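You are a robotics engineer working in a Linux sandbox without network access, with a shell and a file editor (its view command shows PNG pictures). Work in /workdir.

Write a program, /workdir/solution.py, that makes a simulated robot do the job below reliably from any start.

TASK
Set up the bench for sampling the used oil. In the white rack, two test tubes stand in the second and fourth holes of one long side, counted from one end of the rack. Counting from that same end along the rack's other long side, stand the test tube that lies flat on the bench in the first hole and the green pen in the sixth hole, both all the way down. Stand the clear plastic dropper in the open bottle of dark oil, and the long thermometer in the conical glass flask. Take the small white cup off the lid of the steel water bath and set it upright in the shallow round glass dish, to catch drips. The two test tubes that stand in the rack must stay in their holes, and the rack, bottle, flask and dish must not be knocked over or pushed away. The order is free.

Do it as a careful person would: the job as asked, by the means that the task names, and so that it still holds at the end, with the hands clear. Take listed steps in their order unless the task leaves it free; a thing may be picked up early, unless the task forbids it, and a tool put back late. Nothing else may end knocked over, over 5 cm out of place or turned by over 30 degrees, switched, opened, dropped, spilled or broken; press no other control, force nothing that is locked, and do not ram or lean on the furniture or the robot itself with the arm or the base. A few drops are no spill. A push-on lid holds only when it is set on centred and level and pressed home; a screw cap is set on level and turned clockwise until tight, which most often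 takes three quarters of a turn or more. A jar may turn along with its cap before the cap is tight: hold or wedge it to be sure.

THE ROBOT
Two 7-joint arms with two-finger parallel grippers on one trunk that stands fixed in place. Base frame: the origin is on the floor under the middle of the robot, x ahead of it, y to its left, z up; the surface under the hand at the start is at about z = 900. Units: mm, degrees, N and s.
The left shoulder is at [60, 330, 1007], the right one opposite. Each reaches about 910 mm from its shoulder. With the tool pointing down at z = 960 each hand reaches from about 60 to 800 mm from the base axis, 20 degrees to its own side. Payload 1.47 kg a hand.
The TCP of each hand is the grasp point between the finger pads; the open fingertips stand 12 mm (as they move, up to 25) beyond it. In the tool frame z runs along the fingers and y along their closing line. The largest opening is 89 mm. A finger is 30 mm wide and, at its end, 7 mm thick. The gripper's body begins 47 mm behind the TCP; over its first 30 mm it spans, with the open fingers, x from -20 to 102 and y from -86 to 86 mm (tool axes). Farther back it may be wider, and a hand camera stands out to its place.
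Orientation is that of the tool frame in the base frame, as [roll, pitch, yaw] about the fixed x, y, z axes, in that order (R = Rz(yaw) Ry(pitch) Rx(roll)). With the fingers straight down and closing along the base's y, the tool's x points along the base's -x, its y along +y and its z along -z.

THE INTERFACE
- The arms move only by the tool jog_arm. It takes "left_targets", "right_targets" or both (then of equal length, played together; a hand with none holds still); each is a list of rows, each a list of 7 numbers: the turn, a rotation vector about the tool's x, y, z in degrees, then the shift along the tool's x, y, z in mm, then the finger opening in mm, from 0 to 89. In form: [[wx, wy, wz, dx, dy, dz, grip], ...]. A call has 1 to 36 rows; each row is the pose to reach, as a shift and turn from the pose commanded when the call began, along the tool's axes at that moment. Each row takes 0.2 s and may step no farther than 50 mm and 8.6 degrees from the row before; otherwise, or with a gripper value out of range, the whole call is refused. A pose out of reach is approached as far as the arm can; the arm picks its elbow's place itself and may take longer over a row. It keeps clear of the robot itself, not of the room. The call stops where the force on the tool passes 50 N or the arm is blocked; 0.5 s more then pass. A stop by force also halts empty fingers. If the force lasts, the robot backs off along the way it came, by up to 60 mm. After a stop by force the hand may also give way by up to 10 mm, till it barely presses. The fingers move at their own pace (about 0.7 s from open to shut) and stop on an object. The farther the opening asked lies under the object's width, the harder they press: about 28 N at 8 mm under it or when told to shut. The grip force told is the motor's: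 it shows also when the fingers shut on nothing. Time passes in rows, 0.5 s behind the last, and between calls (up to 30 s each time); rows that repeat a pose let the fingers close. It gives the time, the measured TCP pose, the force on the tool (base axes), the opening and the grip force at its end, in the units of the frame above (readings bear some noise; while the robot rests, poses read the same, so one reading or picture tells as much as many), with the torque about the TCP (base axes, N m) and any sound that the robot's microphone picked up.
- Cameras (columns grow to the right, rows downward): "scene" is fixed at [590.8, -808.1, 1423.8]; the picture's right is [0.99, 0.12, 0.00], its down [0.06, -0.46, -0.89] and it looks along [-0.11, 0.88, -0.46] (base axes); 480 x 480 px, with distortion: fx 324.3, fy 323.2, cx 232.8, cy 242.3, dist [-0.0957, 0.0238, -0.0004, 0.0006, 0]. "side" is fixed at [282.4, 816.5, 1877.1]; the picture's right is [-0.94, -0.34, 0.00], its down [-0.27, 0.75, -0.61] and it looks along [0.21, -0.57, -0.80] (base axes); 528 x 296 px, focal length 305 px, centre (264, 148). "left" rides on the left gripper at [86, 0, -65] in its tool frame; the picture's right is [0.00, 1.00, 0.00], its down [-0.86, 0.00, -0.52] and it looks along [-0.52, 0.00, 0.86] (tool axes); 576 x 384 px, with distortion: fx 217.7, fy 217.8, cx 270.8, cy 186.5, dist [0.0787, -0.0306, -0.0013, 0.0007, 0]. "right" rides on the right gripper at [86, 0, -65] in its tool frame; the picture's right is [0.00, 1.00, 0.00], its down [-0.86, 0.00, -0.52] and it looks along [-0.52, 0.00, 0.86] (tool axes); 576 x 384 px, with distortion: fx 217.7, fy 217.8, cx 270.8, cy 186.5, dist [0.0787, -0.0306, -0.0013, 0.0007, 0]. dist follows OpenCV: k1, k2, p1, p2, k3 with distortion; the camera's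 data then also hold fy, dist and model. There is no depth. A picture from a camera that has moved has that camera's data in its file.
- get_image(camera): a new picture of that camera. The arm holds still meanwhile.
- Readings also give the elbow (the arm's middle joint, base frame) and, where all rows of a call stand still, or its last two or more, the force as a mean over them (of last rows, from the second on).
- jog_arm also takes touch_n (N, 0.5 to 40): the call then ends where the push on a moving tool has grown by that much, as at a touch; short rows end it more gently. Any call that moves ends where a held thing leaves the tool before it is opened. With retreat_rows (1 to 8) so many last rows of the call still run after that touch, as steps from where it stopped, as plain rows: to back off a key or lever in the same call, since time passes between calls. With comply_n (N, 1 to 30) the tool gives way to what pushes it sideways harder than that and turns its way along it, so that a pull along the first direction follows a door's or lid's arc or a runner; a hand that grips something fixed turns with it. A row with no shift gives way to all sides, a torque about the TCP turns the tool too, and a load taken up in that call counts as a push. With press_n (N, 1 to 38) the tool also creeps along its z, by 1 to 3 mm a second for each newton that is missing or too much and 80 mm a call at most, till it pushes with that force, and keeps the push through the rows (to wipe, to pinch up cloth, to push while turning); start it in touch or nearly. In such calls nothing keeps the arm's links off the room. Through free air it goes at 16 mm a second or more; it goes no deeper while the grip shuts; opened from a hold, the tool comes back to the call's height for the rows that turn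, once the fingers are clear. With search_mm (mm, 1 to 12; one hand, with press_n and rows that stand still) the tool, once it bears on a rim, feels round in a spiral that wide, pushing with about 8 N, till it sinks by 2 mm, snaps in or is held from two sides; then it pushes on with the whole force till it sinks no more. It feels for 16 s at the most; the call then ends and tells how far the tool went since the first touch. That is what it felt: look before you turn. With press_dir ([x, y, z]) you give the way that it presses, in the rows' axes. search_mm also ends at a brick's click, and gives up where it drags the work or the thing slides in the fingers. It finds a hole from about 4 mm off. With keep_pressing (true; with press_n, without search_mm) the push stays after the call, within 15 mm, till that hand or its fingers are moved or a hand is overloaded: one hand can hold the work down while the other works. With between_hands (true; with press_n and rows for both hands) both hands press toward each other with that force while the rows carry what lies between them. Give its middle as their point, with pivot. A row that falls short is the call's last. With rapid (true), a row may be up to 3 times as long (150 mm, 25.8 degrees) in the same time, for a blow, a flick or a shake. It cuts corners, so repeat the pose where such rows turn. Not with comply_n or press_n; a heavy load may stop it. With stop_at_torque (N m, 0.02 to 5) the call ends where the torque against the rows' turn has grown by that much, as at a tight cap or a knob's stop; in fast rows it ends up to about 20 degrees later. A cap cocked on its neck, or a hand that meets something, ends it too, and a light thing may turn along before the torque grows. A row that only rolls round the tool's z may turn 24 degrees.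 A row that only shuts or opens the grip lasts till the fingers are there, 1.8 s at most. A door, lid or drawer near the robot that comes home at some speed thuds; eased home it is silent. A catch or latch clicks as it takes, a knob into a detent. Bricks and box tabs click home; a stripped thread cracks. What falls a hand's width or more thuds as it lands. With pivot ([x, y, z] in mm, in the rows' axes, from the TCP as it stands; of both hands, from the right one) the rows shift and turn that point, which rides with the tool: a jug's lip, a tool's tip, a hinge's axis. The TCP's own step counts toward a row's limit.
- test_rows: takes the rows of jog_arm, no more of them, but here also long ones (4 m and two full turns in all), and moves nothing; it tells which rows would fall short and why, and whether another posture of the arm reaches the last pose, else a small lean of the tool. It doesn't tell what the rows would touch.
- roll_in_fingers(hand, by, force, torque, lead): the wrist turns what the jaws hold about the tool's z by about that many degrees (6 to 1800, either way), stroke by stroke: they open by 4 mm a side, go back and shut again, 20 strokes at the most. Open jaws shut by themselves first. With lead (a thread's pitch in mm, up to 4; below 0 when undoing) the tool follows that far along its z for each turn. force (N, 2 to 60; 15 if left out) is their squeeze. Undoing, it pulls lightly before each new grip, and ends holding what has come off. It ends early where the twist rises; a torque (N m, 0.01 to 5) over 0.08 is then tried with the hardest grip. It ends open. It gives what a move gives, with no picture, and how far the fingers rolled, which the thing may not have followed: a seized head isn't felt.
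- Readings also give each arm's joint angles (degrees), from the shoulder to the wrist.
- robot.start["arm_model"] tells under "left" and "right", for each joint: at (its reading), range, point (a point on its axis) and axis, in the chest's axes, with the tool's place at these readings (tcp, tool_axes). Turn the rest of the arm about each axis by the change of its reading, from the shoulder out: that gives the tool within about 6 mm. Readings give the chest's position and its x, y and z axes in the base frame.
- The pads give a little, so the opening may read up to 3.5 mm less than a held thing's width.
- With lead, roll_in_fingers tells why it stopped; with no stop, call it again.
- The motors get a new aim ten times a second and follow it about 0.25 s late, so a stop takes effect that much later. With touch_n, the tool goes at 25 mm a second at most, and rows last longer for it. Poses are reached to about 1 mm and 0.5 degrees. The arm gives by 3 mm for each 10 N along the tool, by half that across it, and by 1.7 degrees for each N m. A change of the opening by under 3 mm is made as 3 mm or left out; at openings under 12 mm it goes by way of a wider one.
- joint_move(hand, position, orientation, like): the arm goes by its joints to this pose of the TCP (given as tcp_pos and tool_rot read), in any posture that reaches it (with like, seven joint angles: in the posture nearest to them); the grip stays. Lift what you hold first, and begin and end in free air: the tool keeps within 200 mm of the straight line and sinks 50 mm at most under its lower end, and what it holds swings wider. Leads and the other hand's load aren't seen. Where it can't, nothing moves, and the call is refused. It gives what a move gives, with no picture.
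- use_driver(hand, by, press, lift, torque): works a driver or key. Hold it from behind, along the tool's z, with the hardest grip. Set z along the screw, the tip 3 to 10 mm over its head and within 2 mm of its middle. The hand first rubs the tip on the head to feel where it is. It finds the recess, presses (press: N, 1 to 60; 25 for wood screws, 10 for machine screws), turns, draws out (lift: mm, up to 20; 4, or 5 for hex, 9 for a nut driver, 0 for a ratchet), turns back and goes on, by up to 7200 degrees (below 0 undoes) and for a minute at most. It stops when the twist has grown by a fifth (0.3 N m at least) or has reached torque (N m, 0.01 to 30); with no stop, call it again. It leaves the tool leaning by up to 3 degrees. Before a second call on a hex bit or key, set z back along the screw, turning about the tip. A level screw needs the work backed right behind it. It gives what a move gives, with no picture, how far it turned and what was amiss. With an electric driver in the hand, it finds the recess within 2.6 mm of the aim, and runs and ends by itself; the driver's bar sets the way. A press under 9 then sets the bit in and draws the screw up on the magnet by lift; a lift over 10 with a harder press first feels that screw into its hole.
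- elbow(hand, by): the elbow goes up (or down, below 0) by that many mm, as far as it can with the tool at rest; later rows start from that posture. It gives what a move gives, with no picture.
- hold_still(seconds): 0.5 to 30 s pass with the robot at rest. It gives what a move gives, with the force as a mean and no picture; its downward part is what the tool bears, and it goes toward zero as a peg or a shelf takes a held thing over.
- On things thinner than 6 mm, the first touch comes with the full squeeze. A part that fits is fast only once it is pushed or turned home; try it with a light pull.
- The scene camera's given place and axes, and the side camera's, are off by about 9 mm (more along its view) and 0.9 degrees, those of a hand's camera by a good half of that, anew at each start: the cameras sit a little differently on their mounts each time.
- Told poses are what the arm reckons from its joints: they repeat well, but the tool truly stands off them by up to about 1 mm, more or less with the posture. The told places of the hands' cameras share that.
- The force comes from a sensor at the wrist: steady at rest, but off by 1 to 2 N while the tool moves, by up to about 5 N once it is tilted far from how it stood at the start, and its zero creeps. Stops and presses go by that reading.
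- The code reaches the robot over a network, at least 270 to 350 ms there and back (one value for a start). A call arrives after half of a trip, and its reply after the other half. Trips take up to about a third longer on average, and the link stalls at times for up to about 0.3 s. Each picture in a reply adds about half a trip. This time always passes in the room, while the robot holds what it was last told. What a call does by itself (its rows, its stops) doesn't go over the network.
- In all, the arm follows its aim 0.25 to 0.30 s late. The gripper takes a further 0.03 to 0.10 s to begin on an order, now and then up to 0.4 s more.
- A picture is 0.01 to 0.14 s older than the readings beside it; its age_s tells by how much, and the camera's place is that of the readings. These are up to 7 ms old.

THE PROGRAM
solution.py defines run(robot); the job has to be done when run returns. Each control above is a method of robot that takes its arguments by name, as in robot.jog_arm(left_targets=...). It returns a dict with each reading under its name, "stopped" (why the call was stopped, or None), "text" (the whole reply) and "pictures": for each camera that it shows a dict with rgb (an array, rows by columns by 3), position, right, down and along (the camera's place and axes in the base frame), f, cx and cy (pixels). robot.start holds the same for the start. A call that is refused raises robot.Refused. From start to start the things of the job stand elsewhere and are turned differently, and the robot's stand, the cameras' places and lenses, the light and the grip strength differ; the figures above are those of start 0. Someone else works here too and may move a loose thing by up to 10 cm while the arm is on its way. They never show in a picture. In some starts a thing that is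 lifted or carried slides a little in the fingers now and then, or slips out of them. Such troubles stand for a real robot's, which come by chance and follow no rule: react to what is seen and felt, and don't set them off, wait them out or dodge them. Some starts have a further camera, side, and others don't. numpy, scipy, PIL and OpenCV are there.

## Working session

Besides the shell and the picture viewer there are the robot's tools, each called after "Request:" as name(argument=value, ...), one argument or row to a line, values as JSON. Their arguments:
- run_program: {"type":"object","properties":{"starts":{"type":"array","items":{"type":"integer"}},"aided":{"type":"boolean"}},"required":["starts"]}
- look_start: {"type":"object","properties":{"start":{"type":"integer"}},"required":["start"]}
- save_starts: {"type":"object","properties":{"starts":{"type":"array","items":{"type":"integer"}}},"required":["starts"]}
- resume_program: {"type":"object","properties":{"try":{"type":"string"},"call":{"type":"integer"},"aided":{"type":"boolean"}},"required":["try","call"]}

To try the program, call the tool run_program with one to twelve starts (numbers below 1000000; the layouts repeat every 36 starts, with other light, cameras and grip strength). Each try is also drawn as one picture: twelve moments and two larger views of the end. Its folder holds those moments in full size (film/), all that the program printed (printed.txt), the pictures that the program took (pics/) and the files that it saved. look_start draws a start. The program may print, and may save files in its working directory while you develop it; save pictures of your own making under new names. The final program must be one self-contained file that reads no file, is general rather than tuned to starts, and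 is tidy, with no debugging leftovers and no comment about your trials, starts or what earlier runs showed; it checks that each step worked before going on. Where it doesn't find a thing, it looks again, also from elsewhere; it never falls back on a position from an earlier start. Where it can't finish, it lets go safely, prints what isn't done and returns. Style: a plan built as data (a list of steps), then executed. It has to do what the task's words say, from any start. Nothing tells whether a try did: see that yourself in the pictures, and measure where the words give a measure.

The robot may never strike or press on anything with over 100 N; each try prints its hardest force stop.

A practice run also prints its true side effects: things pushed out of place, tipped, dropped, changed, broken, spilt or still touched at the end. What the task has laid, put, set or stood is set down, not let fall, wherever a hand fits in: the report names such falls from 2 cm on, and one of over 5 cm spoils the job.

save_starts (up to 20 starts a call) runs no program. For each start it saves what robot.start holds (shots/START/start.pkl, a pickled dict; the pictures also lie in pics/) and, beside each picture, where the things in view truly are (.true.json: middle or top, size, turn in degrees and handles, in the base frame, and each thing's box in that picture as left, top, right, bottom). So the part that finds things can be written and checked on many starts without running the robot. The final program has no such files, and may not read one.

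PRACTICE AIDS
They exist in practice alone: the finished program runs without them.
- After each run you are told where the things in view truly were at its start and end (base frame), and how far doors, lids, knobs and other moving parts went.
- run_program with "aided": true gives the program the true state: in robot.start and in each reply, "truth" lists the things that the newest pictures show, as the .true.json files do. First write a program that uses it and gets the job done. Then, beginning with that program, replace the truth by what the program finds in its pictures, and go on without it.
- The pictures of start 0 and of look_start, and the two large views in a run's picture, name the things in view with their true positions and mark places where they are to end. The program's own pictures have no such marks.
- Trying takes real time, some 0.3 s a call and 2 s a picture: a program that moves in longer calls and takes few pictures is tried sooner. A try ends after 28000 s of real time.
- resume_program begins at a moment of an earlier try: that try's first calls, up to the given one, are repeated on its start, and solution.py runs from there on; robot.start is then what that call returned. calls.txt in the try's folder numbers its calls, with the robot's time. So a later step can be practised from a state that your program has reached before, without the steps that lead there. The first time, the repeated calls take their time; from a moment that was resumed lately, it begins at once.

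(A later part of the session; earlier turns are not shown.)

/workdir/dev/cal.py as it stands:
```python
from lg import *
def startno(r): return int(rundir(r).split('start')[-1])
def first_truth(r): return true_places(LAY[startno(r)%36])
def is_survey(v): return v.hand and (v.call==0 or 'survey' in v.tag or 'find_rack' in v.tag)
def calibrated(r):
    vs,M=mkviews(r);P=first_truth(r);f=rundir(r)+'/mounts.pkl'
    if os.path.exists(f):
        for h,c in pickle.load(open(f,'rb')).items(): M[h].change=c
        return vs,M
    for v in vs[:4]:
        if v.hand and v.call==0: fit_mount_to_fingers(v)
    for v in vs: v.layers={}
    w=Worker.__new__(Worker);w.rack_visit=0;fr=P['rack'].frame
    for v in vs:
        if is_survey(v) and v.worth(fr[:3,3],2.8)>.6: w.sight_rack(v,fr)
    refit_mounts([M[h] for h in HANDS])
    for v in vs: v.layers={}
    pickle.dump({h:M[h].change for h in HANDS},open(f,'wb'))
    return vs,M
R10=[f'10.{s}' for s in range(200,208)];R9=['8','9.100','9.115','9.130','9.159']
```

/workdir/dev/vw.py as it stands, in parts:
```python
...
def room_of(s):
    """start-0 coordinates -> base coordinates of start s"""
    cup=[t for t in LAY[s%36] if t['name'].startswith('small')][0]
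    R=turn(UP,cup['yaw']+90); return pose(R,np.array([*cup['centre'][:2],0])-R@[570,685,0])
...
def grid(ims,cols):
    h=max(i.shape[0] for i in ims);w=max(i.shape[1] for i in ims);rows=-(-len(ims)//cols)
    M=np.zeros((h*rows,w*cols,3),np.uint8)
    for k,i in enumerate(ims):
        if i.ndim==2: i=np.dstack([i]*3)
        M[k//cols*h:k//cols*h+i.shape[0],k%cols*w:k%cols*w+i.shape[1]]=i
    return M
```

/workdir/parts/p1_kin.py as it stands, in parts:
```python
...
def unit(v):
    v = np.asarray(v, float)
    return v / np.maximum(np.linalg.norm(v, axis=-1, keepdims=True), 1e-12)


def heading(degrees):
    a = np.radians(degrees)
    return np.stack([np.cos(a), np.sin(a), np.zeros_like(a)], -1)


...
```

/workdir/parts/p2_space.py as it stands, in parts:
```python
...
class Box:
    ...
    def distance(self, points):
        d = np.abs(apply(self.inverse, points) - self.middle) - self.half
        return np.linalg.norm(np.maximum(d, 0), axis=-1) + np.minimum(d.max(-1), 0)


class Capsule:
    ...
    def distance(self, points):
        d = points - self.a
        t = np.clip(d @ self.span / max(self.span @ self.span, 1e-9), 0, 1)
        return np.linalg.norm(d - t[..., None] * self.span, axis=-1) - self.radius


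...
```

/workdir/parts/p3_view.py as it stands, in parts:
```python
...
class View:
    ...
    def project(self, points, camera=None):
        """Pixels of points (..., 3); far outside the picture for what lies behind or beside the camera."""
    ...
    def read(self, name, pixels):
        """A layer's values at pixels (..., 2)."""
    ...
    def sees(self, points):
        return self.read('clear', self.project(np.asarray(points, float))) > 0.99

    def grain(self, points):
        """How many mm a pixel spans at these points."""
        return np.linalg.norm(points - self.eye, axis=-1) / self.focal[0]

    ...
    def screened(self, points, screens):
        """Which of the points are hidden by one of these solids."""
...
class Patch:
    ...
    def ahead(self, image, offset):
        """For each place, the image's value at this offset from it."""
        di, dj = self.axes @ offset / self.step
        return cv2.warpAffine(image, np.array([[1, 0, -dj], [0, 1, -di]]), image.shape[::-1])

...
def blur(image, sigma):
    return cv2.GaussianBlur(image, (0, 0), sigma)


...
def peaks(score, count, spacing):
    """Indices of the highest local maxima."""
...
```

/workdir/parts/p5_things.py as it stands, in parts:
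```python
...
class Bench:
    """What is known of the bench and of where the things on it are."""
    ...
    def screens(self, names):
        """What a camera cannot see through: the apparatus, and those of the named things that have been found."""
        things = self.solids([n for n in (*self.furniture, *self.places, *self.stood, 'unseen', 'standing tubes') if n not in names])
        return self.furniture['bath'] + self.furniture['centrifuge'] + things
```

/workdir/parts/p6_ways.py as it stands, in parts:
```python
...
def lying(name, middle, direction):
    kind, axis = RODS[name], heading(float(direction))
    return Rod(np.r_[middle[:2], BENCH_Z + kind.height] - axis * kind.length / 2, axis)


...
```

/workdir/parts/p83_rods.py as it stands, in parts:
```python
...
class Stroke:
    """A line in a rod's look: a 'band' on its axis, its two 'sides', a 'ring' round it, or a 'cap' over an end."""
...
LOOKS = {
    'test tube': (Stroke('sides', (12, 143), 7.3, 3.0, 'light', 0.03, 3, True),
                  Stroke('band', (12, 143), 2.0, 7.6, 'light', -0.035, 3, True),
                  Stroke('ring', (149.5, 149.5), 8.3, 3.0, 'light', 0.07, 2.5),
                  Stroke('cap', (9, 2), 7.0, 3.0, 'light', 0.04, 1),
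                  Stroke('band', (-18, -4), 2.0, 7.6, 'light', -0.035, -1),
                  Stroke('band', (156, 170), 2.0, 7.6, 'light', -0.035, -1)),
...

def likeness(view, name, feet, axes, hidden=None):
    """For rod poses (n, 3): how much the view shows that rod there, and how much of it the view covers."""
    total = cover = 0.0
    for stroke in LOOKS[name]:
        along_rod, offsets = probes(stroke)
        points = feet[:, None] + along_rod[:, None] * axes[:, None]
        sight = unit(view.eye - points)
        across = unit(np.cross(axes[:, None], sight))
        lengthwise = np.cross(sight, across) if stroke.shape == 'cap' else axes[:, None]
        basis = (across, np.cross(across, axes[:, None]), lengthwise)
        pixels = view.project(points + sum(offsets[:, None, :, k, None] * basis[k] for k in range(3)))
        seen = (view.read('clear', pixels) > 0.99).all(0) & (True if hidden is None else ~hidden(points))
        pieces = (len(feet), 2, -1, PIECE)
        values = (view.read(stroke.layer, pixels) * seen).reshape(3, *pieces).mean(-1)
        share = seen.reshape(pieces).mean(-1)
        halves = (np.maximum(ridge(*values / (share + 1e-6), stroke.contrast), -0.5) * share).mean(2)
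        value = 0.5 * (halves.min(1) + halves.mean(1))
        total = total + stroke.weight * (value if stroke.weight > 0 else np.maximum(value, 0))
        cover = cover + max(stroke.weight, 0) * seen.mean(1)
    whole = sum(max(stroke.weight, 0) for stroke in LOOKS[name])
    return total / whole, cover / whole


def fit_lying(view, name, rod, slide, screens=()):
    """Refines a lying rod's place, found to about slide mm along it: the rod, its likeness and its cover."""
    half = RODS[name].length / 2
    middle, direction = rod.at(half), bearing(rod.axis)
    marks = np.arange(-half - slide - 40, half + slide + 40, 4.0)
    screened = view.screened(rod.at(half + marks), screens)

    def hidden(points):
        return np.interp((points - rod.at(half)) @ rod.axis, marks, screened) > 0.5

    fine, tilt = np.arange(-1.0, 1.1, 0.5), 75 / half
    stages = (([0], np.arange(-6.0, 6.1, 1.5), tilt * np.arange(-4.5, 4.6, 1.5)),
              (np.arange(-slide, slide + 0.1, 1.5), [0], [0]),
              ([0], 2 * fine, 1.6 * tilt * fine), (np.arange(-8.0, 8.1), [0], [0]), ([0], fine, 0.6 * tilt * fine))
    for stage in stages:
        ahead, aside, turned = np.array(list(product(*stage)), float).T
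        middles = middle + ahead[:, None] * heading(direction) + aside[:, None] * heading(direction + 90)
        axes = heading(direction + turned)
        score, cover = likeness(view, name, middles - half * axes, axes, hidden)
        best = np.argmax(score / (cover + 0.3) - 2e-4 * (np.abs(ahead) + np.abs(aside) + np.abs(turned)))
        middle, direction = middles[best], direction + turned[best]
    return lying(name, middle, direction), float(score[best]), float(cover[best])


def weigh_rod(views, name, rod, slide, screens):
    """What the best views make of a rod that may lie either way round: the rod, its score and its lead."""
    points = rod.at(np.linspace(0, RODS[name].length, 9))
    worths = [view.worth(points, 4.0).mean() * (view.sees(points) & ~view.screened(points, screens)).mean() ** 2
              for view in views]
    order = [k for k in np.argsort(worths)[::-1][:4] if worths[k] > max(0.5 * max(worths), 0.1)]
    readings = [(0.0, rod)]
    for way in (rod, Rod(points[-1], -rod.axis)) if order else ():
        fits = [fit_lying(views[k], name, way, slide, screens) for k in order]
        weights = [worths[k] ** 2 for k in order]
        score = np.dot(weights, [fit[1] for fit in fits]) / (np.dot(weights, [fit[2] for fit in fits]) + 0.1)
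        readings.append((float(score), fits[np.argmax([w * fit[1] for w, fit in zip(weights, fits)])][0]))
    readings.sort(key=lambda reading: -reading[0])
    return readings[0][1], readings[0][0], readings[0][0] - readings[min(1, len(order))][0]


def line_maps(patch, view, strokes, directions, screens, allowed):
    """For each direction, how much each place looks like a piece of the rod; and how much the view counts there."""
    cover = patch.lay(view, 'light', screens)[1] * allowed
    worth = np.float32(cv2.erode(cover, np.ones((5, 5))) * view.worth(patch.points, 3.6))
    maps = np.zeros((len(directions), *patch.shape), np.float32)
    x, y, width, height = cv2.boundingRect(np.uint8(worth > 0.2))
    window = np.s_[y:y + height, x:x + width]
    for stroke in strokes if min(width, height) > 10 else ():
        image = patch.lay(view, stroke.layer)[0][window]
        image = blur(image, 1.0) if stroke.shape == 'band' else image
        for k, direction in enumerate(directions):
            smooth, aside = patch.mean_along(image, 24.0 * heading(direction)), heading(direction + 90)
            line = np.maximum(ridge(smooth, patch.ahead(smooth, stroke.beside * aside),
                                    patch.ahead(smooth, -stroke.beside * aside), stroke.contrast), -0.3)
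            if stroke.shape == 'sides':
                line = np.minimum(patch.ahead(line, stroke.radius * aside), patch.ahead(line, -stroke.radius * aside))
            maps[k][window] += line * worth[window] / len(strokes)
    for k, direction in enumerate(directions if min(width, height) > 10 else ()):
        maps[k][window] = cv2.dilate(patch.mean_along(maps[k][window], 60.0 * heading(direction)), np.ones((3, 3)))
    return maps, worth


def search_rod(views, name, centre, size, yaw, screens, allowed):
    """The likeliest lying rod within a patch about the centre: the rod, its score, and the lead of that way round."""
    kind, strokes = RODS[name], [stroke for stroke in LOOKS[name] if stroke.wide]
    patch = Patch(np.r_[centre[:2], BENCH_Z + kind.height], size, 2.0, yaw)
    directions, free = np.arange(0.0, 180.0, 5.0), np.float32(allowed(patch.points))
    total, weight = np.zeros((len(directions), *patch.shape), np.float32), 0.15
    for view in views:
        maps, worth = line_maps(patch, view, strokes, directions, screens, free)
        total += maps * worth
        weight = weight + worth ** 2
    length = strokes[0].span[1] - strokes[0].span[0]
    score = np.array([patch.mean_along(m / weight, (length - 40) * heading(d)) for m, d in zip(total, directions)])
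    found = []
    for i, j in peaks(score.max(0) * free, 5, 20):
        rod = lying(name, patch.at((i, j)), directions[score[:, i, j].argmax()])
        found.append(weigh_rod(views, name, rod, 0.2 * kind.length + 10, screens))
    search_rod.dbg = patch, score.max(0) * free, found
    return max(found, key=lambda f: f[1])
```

View /workdir/dev/a.png

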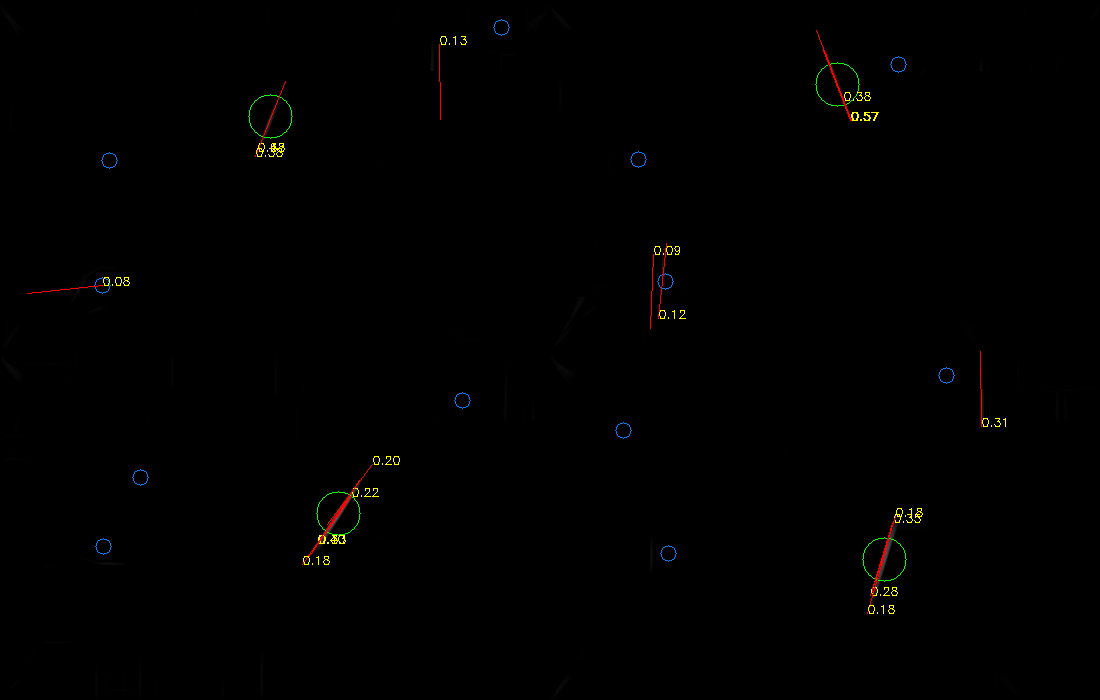

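```bash
cd /workdir/dev; python - <<'E'
p='/workdir/parts/p83_rods.py';s=open(p).read()
s=s.replace("""        image = blur(image, 1.0) if stroke.shape == 'band' else image
""","""        image = blur(image, 0.7) if stroke.shape == 'band' else image
""")
s=s.replace("""patch.ahead(smooth, -stroke.beside * aside), stroke.contrast), -0.3)
            if stroke.shape == 'sides':
                line = np.minimum(patch.ahead(line, stroke.radius * aside), patch.ahead(line, -stroke.radius * aside))
""","""patch.ahead(smooth, -stroke.beside * aside), 0.6 * stroke.contrast), -0.1)
            if stroke.shape == 'sides':
                line = cv2.dilate(line, cv2.getStructuringElement(cv2.MORPH_CROSS, (3, 3)))
                line = np.minimum(patch.ahead(line, stroke.radius * aside), patch.ahead(line, -stroke.radius * aside))
""")
s=s.replace("""    found = []
    for i, j in peaks(score.max(0) * free, 5, 20):
        rod = lying(name, patch.at((i, j)), directions[score[:, i, j].argmax()])
        found.append(weigh_rod(views, name, rod, 0.2 * kind.length + 10, screens))
    search_rod.dbg = patch, score.max(0) * free, found
""","""    best, found = score.max(0) * free, []
    search_rod.dbg = patch, best.copy(), found
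    for _ in range(4):
        i, j = np.unravel_index(best.argmax(), best.shape)
        rod = lying(name, patch.at((i, j)), directions[score[:, i, j].argmax()])
        best[Capsule(rod.foot, rod.at(kind.length), 16.0).distance(patch.points) < 0] = -1
        found.append(weigh_rod(views, name, rod, 0.35 * kind.length, screens))
""")
open(p,'w').write(s)
E
export OMP_NUM_THREADS=1; python u2.py "R10[:4]+R9[:2]" > o1.txt 2>&1 & python u2.py "R10[4:]+R9[2:]" > o2.txt 2>&1; wait; cat o1.txt o2.txt | sed 's/ #0//g'
```

```text
10.200 pen 44,-1.5,179.9 0.47(0.02)/0.11 c 1,-0.4,1.3 0.74(0.22)/0.08 | the 6,0.5,0.0 0.71(0.32)/0.30 c 0,-0.5,-0.2 0.73(0.33)/0.30 | dro 1,1.7,-0.2 0.65(0.28)/0.09 c -0,0.8,-1.1 0.70(0.24)/0.27 | tes 1,-1.7,0.5 0.62(0.13)/0.21 c 102,-0.0,0.5 0.24(0.03)/0.24 28s
10.201 pen -1,-1.3,0.3 0.72(0.28)/0.09 c -1,-1.1,0.3 0.74(0.31)/0.16 | the -0,1.3,-0.2 0.52(0.23)/0.16 c 2,-0.1,-0.2 0.70(0.33)/0.23 | dro -0,0.1,0.2 0.67(0.30)/0.07 c -0,0.4,-0.1 0.59(0.29)/0.15 | tes -1,0.1,-0.3 0.51(0.13)/0.07 c 0,0.5,0.0 0.46(0.06)/0.06 25s
10.202 pen -1,-0.7,-0.9 0.74(0.30)/0.09 c 1,-1.2,0.5 0.69(0.19)/0.15 | the 3,-1.6,0.4 0.54(0.26)/0.23 c 1,-0.9,0.2 0.65(0.18)/0.04 | dro -6,1.7,0.3 0.70(0.34)/0.07 c -1,1.1,0.3 0.72(0.38)/0.24 | tes 1,1.4,-0.3 0.39(0.02)/0.22 c -0,0.4,-0.2 0.35(0.07)/0.09 25s
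10.203 pen 2,-3.5,0.2 0.75(0.27)/0.15 c 1,-1.6,0.1 0.78(0.26)/0.22 | the 1,-2.0,-0.5 0.67(0.28)/0.20 c 3,-0.1,-0.4 0.80(0.35)/0.35 | dro 2,-1.4,1.0 0.70(0.34)/0.25 c 0,0.9,-0.3 0.67(0.36)/0.10 | tes -2,1.4,1.0 0.44(0.21)/0.28 c -1,0.9,0.5 0.56(0.20)/0.07 26s
8 pen -2,-1.4,0.1 0.79(0.28)/0.10 | the 2,-0.2,-0.3 0.72(0.31)/0.28 | dro -1,1.7,-0.5 0.69(0.34)/0.13 | tes -1,0.5,1.1 0.48(0.08)/0.12 20s
9.100 pen 2,-2.8,-0.2 0.77(0.27)/0.09 | the -1,2.7,0.2 0.69(0.29)/0.30 | dro 2,2.4,-0.1 0.80(0.35)/0.13 | tes -2,0.0,-0.8 0.63(0.13)/0.20 26s
10.204 pen 1,-1.5,-0.2 0.82(0.28)/0.12 c -1,-0.6,1.0 0.79(0.26)/0.11 | the -0,1.0,0.0 0.76(0.30)/0.34 c 2,0.5,-0.2 0.78(0.34)/0.28 | dro 1,1.1,-0.9 0.77(0.36)/0.24 c 1,-0.5,-0.2 0.72(0.39)/0.09 | tes -1,-0.1,0.2 0.57(0.14)/0.21 c 48,1.0,0.3 0.41(0.05)/0.09 28s
10.205 pen 0,0.3,-0.6 0.80(0.23)/0.10 c -1,-0.4,-1.4 0.75(0.27)/0.11 | the 5,1.8,0.1 0.62(0.29)/0.14 c 4,-0.2,-0.6 0.66(0.22)/0.20 | dro -1,-3.0,-0.3 0.72(0.38)/0.20 c 0,-0.4,-0.5 0.78(0.44)/0.08 | tes 3,2.3,-1.0 0.40(0.05)/0.11 c -1,0.4,0.2 0.26(0.03)/0.15 26s
10.206 pen 1,-2.7,-0.4 0.78(0.27)/0.09 c -2,-2.2,0.2 0.78(0.27)/0.17 | the 0,1.6,-0.2 0.68(0.25)/0.27 c 1,0.4,-0.2 0.76(0.34)/0.21 | dro -3,0.1,-0.4 0.78(0.38)/0.14 c -1,-1.8,1.3 0.81(0.39)/0.25 | tes -2,1.7,-0.5 0.40(0.10)/0.23 c 1,-0.4,1.8 0.28(0.03)/0.24 28s
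10.207 pen 2,0.1,0.5 0.74(0.26)/0.09 c 40,-1.7,176.6 0.45(0.14)/0.13 | the 2,-5.3,-0.4 0.52(0.20)/0.25 c 2,0.1,-0.5 0.63(0.22)/0.10 | dro 0,-5.5,1.7 0.76(0.30)/0.17 c -0,0.5,0.2 0.58(0.28)/0.07 | tes -1,-4.4,-0.4 0.34(0.04)/0.32 c 77,-2.8,0.3 0.13(0.03)/0.13 27s
9.115 pen -1,-0.4,0.9 0.81(0.29)/0.08 | the 0,0.4,-0.6 0.64(0.28)/0.30 | dro 1,-1.1,0.6 0.75(0.38)/0.26 | tes -1,-0.1,-0.2 0.49(0.04)/0.09 22s
9.130 pen 1,-0.7,-1.4 0.78(0.32)/0.11 | the -0,-1.1,0.4 0.71(0.28)/0.29 | dro -1,-0.3,1.8 0.78(0.41)/0.08 | tes 0,-0.0,0.2 0.54(0.08)/0.19 25s
9.159 pen 4,0.4,-1.8 0.70(0.20)/0.07 | the -2,-0.8,-0.4 0.66(0.29)/0.25 | dro 1,-1.7,1.7 0.75(0.34)/0.13 | tes -1,2.2,-0.2 0.56(0.12)/0.22 22s
```

```bash
cd /workdir/dev; cat > u5.py <<'E'
from cal import *
n='test tube';ims=[]
def end_strip(v,rod):
    out=[]
    for u0,sg in((150,1),(0,-1)):
        u=u0+sg*np.arange(-16,10,1/3);w=np.arange(-14,14,1/3);p=rod.at(u);ac=unit(np.cross(rod.axis,v.eye-p))
        l=v.read('light',v.project(p[None]+w[:,None,None]*ac[None]));out.append(l-np.median(l))
    return u8(np.vstack(out),-.2,.12)
for r in R10+R9:
    vs,M=calibrated(r);T=first_truth(r);rod=T[n];scr=Bench(room_of(startno(r))).screens(());pts=rod.at(np.linspace(-5,155,6))
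    sv=[v for v in vs if (is_survey(v) or v.tag=='close '+n or(v.hand and v.call<60 and ('find_all' in v.tag or 'locate' in v.tag) and v.load is None)) and v.sees(pts).all() and not v.screened(pts,scr).any()]
    sv.sort(key=lambda v:v.grain(rod.at(75)))
    ims.append([end_strip(v,rod) for v in (sv*4)[:4]])
cv2.imwrite('a.png',grid([np.pad(i[k],2) for k in range(4) for i in ims],13))
E
python u5.py && echo ok
```

```text
ok
```

View /workdir/dev/a.png

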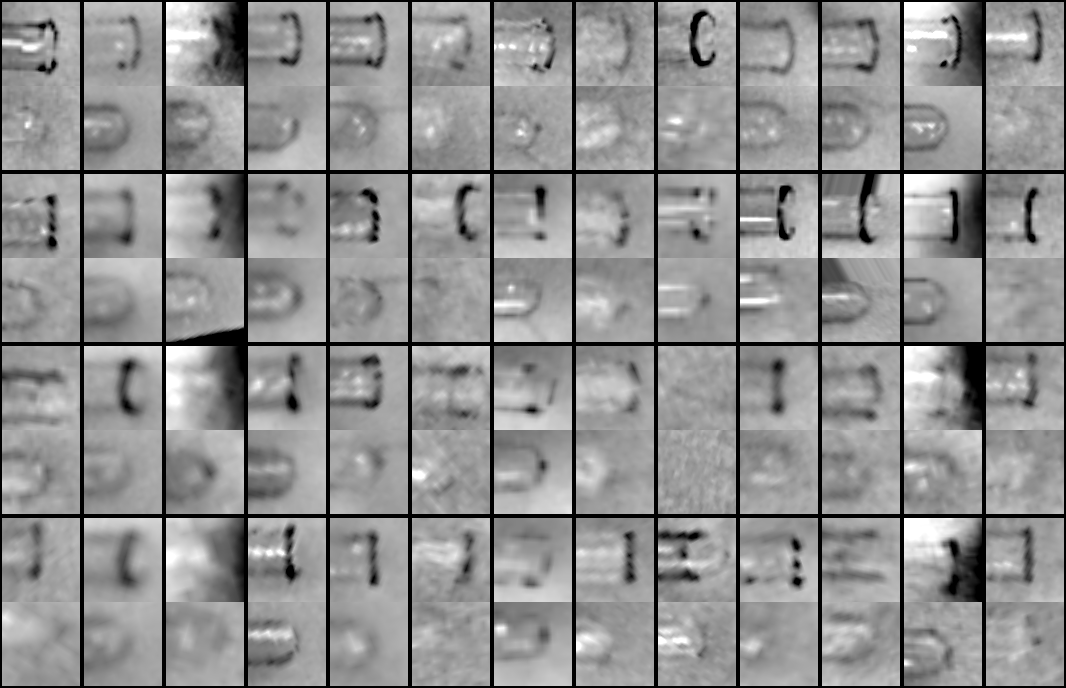

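```bash
cd /workdir/dev; python - <<'E'
p='/workdir/parts/p83_rods.py';s=open(p).read()
s=s.replace("""                  Stroke('ring', (149.5, 149.5), 8.3, 3.0, 'light', 0.07, 2.5),
                  Stroke('cap', (9, 2), 7.0, 3.0, 'light', 0.04, 1),
""","""                  Stroke('ring', (149.0, 149.0), 8.0, 3.5, 'light', 0.09, 4),
                  Stroke('cap', (9, 2), 7.0, 3.0, 'light', 0.04, 0.7),
                  Stroke('ring', (1.0, 1.0), 8.0, 3.5, 'light', 0.12, -2),
""")
s=s.replace("""def likeness(view, name, feet, axes, hidden=None):
    \"\"\"For rod poses (n, 3): how much the view shows that rod there, and how much of it the view covers.\"\"\"
    total = cover = 0.0
    for stroke in LOOKS[name]:""","""def likeness(view, strokes, feet, axes, hidden=None):
    \"\"\"For rod poses (n, 3): how much the view shows these strokes there, and how much of them it covers.\"\"\"
    total = cover = 0.0
    for stroke in strokes:""")
s=s.replace("for stroke in LOOKS[name])\n    return total / whole","for stroke in strokes)\n    return total / whole")
a=s.index("    fine, tilt = np.arange");b=s.index("    return lying(name, middle, direction)")
s=s[:a]+"""    look, body = LOOKS[name], [stroke for stroke in LOOKS[name] if stroke.wide]
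    sliding, fine, tilt = np.arange(-slide, slide + 0.1, 1.5), np.arange(-1.0, 1.1, 0.5), 75 / half
    stages = ((body, [0], np.arange(-6.0, 6.1, 1.5), tilt * np.arange(-4.5, 4.6, 1.5)), (body, sliding[::4], [0], [0]),
              (body, [0], 2 * fine, 2 * tilt * fine), (look, sliding, [0], [0]), (look, [0], 2 * fine, 1.4 * tilt * fine),
              (look, 3 * fine, [0], [0]), (look, [0], fine, 0.6 * tilt * fine))
    for strokes, *steps in stages:
        ahead, aside, turned = np.array(list(product(*steps)), float).T
        middles = middle + ahead[:, None] * heading(direction) + aside[:, None] * heading(direction + 90)
        axes = heading(direction + turned)
        score, cover = likeness(view, strokes, middles - half * axes, axes, hidden)
        best = np.argmax(score / (cover + 0.3) - 2e-4 * (np.abs(ahead) + np.abs(aside) + np.abs(turned)))
        middle, direction = middles[best], direction + turned[best]
"""+s[b:]
s=s.replace("marks = np.arange(-half - slide - 40, half + slide + 40, 4.0)","marks = np.arange(-half - 2 * slide - 30, half + 2 * slide + 30, 4.0)")
s=s.replace("np.argsort(worths)[::-1][:4]","np.argsort(worths)[::-1][:5]")
open(p,'w').write(s)
E
export OMP_NUM_THREADS=1; python u2.py "R10[:4]+R9[:2]" > o1.txt 2>&1 & python u2.py "R10[4:]+R9[2:]" > o2.txt 2>&1; wait; cat o1.txt o2.txt | sed 's/ #0//g'
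```

```text
10.200 pen -4,-2.9,-1.3 0.73(0.25)/0.10 c -0,-0.5,0.2 0.76(0.25)/0.09 | the 6,0.5,0.0 0.71(0.32)/0.02 c 0,-0.5,-0.2 0.73(0.34)/0.19 | dro -0,1.5,0.0 0.64(0.30)/0.05 c -6,-0.5,0.9 0.64(0.17)/0.08 | tes 2,-2.2,0.2 0.63(0.22)/0.20 c -0,0.0,-0.9 0.43(0.18)/0.20 31s
10.201 pen -0,-1.3,0.3 0.73(0.26)/0.09 c -1,-1.1,0.5 0.74(0.26)/0.18 | the -0,1.3,-0.2 0.50(0.23)/0.12 c 2,-0.1,-0.2 0.70(0.33)/0.23 | dro 1,0.6,0.1 0.68(0.35)/0.06 c -0,0.4,-0.1 0.58(0.33)/0.14 | tes -1,-0.9,0.0 0.48(0.17)/0.10 c 0,0.5,0.3 0.43(0.09)/0.04 31s
10.202 pen -1,-0.7,-0.9 0.75(0.26)/0.09 c -0,-1.2,-1.2 0.74(0.24)/0.18 | the 0,1.8,0.1 0.54(0.28)/0.02 c 1,-0.9,0.2 0.68(0.18)/0.14 | dro -6,1.7,0.4 0.71(0.35)/0.07 c -1,0.7,0.5 0.72(0.37)/0.22 | tes 1,1.2,0.1 0.38(0.08)/0.25 c 22,0.4,-1.0 0.38(0.08)/0.15 29s
10.203 pen 2,-3.5,0.1 0.72(0.24)/0.18 c 0,-1.5,-0.1 0.78(0.26)/0.25 | the 1,-2.2,-0.5 0.72(0.28)/0.13 c 2,-0.1,-0.4 0.80(0.35)/0.26 | dro 2,-1.3,1.1 0.71(0.38)/0.05 c 1,0.3,0.3 0.66(0.37)/0.11 | tes 1,0.0,1.0 0.43(0.18)/0.32 c -2,0.9,0.6 0.50(0.19)/0.00 30s
8 pen -1,-1.5,0.3 0.79(0.28)/0.10 | the 2,-0.3,-0.4 0.72(0.31)/0.01 | dro -1,1.4,-0.5 0.69(0.34)/0.11 | tes -1,1.4,-0.5 0.39(0.03)/0.08 21s
9.100 pen 2,-2.8,-0.2 0.77(0.27)/0.17 | the -1,2.7,0.2 0.69(0.29)/0.11 | dro 2,2.4,0.1 0.76(0.38)/0.12 | tes -1,0.0,-0.5 0.62(0.19)/0.16 26s
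10.204 pen 2,-0.5,1.2 0.81(0.28)/0.11 c -2,-1.0,0.5 0.79(0.26)/0.10 | the -0,1.0,-0.1 0.76(0.31)/0.06 c 0,0.5,-0.2 0.78(0.34)/0.06 | dro 0,1.1,-1.2 0.77(0.42)/0.26 c -0,-0.4,-0.3 0.73(0.37)/0.11 | tes -1,-0.1,0.5 0.58(0.20)/0.25 c -0,1.1,0.1 0.44(0.11)/0.10 31s
10.205 pen 1,0.3,-0.6 0.80(0.24)/0.09 c -1,-0.4,-1.5 0.75(0.26)/0.11 | the 4,1.6,-0.1 0.63(0.30)/0.18 c 3,-0.2,-0.6 0.66(0.22)/0.20 | dro -0,-3.0,-0.3 0.72(0.39)/0.21 c 0,-0.4,-0.5 0.77(0.51)/0.07 | tes 3,2.2,-1.1 0.38(0.10)/0.10 c -1,0.6,0.0 0.24(0.05)/0.10 30s
10.206 pen 1,-2.2,-0.3 0.81(0.29)/0.09 c -2,-2.2,0.2 0.78(0.27)/0.17 | the 0,1.6,-0.3 0.68(0.25)/0.04 c 1,0.6,-0.1 0.75(0.32)/0.37 | dro -3,-0.1,-0.4 0.79(0.44)/0.02 c -2,-1.8,1.1 0.81(0.52)/0.17 | tes -2,1.7,-0.6 0.38(0.11)/0.12 c 1,-0.4,0.0 0.29(0.07)/0.12 32s
10.207 pen 3,0.1,0.5 0.75(0.26)/0.09 c -1,-0.2,-0.2 0.72(0.25)/0.14 | the 2,-5.3,-0.4 0.54(0.19)/0.07 c 2,0.1,-0.4 0.63(0.22)/0.10 | dro 2,-5.4,1.7 0.72(0.37)/0.15 c 2,0.5,0.1 0.57(0.27)/0.06 | tes -0,-3.4,1.0 0.34(0.09)/0.22 c 156,-50.1,-75.3 0.14(0.08)/0.14 28s
9.115 pen -2,-0.5,0.7 0.81(0.26)/0.08 | the 1,0.3,-0.6 0.65(0.27)/0.09 | dro -0,0.7,-0.1 0.75(0.43)/0.11 | tes -1,0.4,-0.5 0.51(0.11)/0.13 25s
9.130 pen 1,-0.7,-1.6 0.78(0.29)/0.11 | the -1,-1.0,0.3 0.72(0.28)/0.09 | dro 0,-0.2,1.7 0.78(0.47)/0.07 | tes 1,-0.0,0.5 0.50(0.10)/0.18 25s
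9.159 pen 2,0.0,-0.2 0.77(0.24)/0.05 | the -2,-1.0,-0.5 0.66(0.29)/0.20 | dro 0,-1.8,1.6 0.75(0.41)/0.10 | tes -1,2.2,-0.1 0.57(0.20)/0.20 21s
```

```bash
cd /workdir/dev; cat > u6.py <<'E'
from cal import *
ims=[]
for r in eval(sys.argv[1]):
    vs,M=calibrated(r)
    for v in vs:
        if v.hand and v.load is not None and len(v.load)>1: ims.append(cv2.resize(np.ascontiguousarray(v.rgb[:,190:350,::-1]),None,fx=1.1,fy=1.1))
cv2.imwrite('a.png',grid(ims,8))
E
python u6.py "['9.130','9.159']" && echo ok
```

```text
ok
```

View /workdir/dev/a.png

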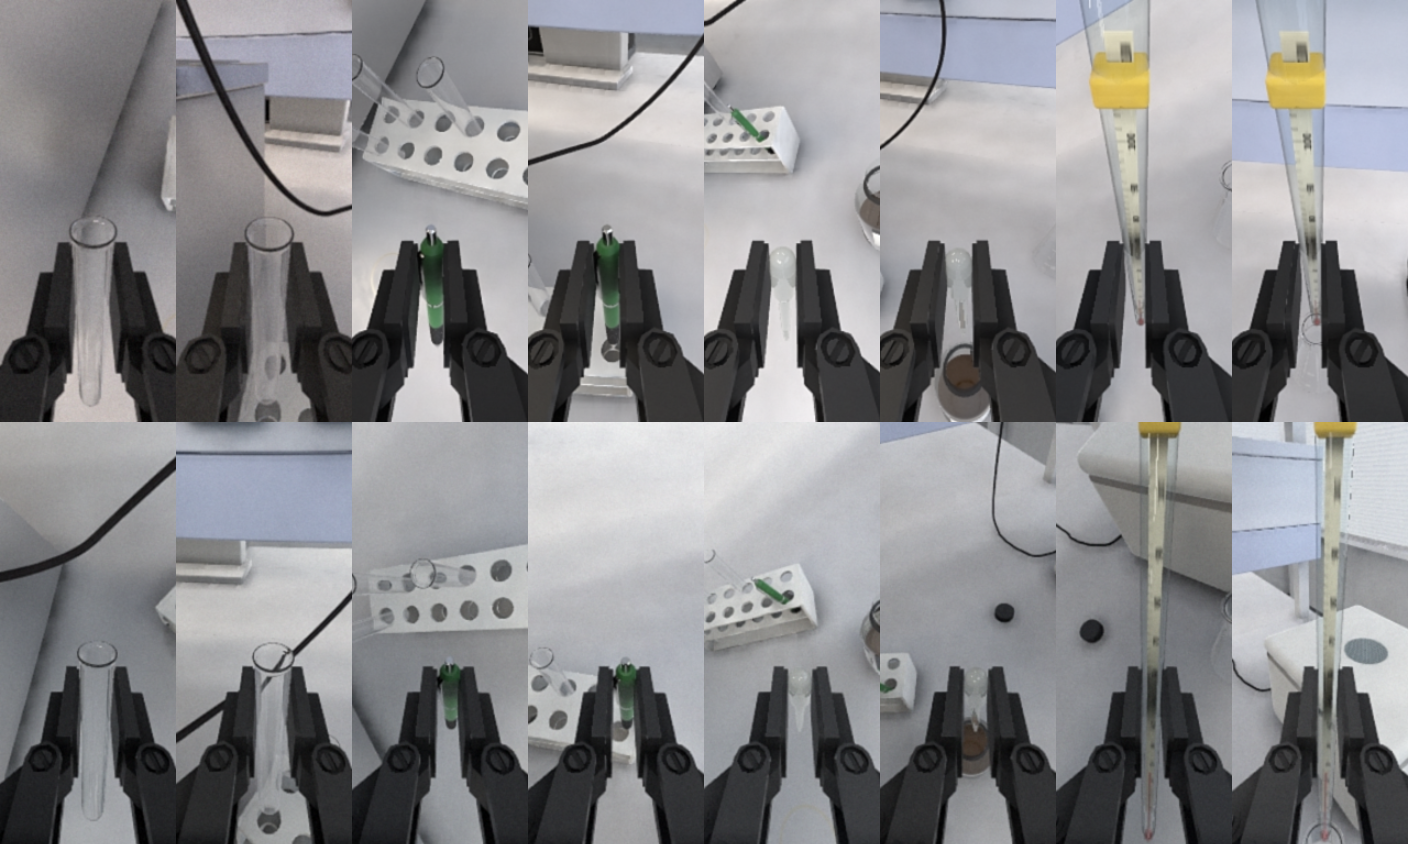

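```bash
cd /workdir/dev; python lg.py hand 9.130 | awk '{k=$3 $4 $5 $6 $7 $8 $9; if(k!=p) print; p=k}' | head -50; cat ../runs/009_start130/printed.txt | head -40
```

```text
51 jog r test [-70.   0.  -3.] 20 14.8 21.9
52 jog r test [-71.   0.  -1.] 19 14.8 21.8
53 joi r test [-71.   1.  -2.] 19 14.8 22.0
54 jog r test [-70.  -0.  -2.] 20 14.8 21.1
55 jog r test [-70.   0.  -3.] 20 14.8 21.7
67 jog l test [-123.    1.   18.] 0 16.1 21.2
68 jog l test [-123.    0.   17.] 0 16.1 21.2
69 joi l test [-115.   23.   39.] -17 16.1 20.1
70 joi l test [-120.    5.   31.] -9 16.1 20.4
72 joi l test [-121.    0.   16.] 2 16.1 20.3
73 jog l test [-121.   -0.   11.] 4 16.1 20.2
76 jog l test [-121.   -0.   14.] 3 16.1 20.5
77 jog l test [-121.    0.   14.] 3 16.1 20.4
89 jog r pen [-40.  -2.   9.] 22 9.2 16.7
90 jog r pen [-39.  -1.   8.] 22 9.2 16.6
91 joi r pen [-39.  -2.   9.] 22 9.2 16.3
92 jog r pen [-39.  -2.   8.] 22 9.2 15.9
93 jog r pen [-40.  -2.   8.] 22 9.2 16.4
101 jog r pen [-112.    1.   48.] -12 12.4 23.8
102 jog r pen [-112.    1.   47.] -12 12.4 24.1
105 joi r pen [27.  0. 17.] 168 12.0 23.5
106 jog r pen [26.  0. 17.] 168 12.0 23.9
109 jog r pen [27.  0. 18.] 168 12.0 22.8
118 jog r drop [-135.   -0.   50.] -12 12.8 22.3
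119 jog r drop [-136.   -0.   49.] -10 12.8 22.6
124 joi r drop [ 16. -11.  21.] 167 12.8 22.1
128 jog r drop [16. -0. 17.] 163 12.8 22.8
129 jog r drop [16. -0. 15.] 162 12.8 22.3
131 jog r drop [16. -1. 16.] 163 12.8 22.8
132 jog r drop [16.  0. 15.] 162 12.8 22.7
145 jog l cup [-8. -0. 22.] 1 29.2 11.9
146 jog l cup [-8.  0. 23.] 1 29.2 12.2
147 joi l cup [-7.  0. 23.] 48 29.2 11.4
148 joi l cup [-7.  2. 22.] 22 29.2 11.9
150 joi l cup [-7.  1. 22.] 9 29.2 11.4
151 jog l cup [-7.  2. 22.] 9 29.2 12.4
152 jog l cup [-6.  1. 22.] 8 28.8 11.4
162 jog r ther [-179.   -0.  106.] -24 10.8 22.8
163 jog r ther [-179.    1.  106.] -24 10.8 22.6
164 joi r ther [-178.    1.  108.] -23 10.3 21.2
165 joi r ther [-169.   31.  120.] -29 10.3 21.3
172 jog r ther [-190.    1.   61.] -5 10.3 20.9
173 jog r ther [-190.   -1.   61.] -5 10.3 20.7
shift 42.18676857266588 right Grasp(grip=75.0, pitch=-20, camera_at_foot=False, roll=0) Rod(foot=array([521.5 ,  55.05, 908.2 ]), axis=array([0.5 , 0.87, 0.  ]))
test tube 28 left Grasp(grip=122, pitch=0, camera_at_foot=False, roll=0.0)
test tube left to go [-0.  -0.3 65.8] [-0.3  0.1 -0.5]
 t 156.5 225
shift 34.327754166172056 right Grasp(grip=42.6, pitch=-20, camera_at_foot=False, roll=0) Rod(foot=array([ 609., -191.,  905.]), axis=array([0., 1., 0.]))
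pen 15 right Grasp(grip=114, pitch=12, camera_at_foot=False, roll=0.0)
pen left to go [-0.3  1.3 -0.3] [-0.1 -0.1  0. ]
 t 233.3 327
dropper 15 right Grasp(grip=137, pitch=12, camera_at_foot=False, roll=0.0)
  refused joint_move it found no way there; nothing moved
  refused joint_move it found no way there; nothing moved
dropper left to go [ -1.1   0.8 118.6] [-0.1  0.1  0.3]
 t 280.8 382
cup left 45
cup width 29.2
cup left to go [ 0.1  0.  -0.2] [-0.2  0.1 -0.4]
 t 320.3 429
thermometer 28 right Grasp(grip=195, pitch=24, camera_at_foot=False, roll=0.0)
thermometer left to go [-0.1 -0.   2.1] [-0.2  0.1  0.7]
 t 378.3 499
real 520 in calls 488
```

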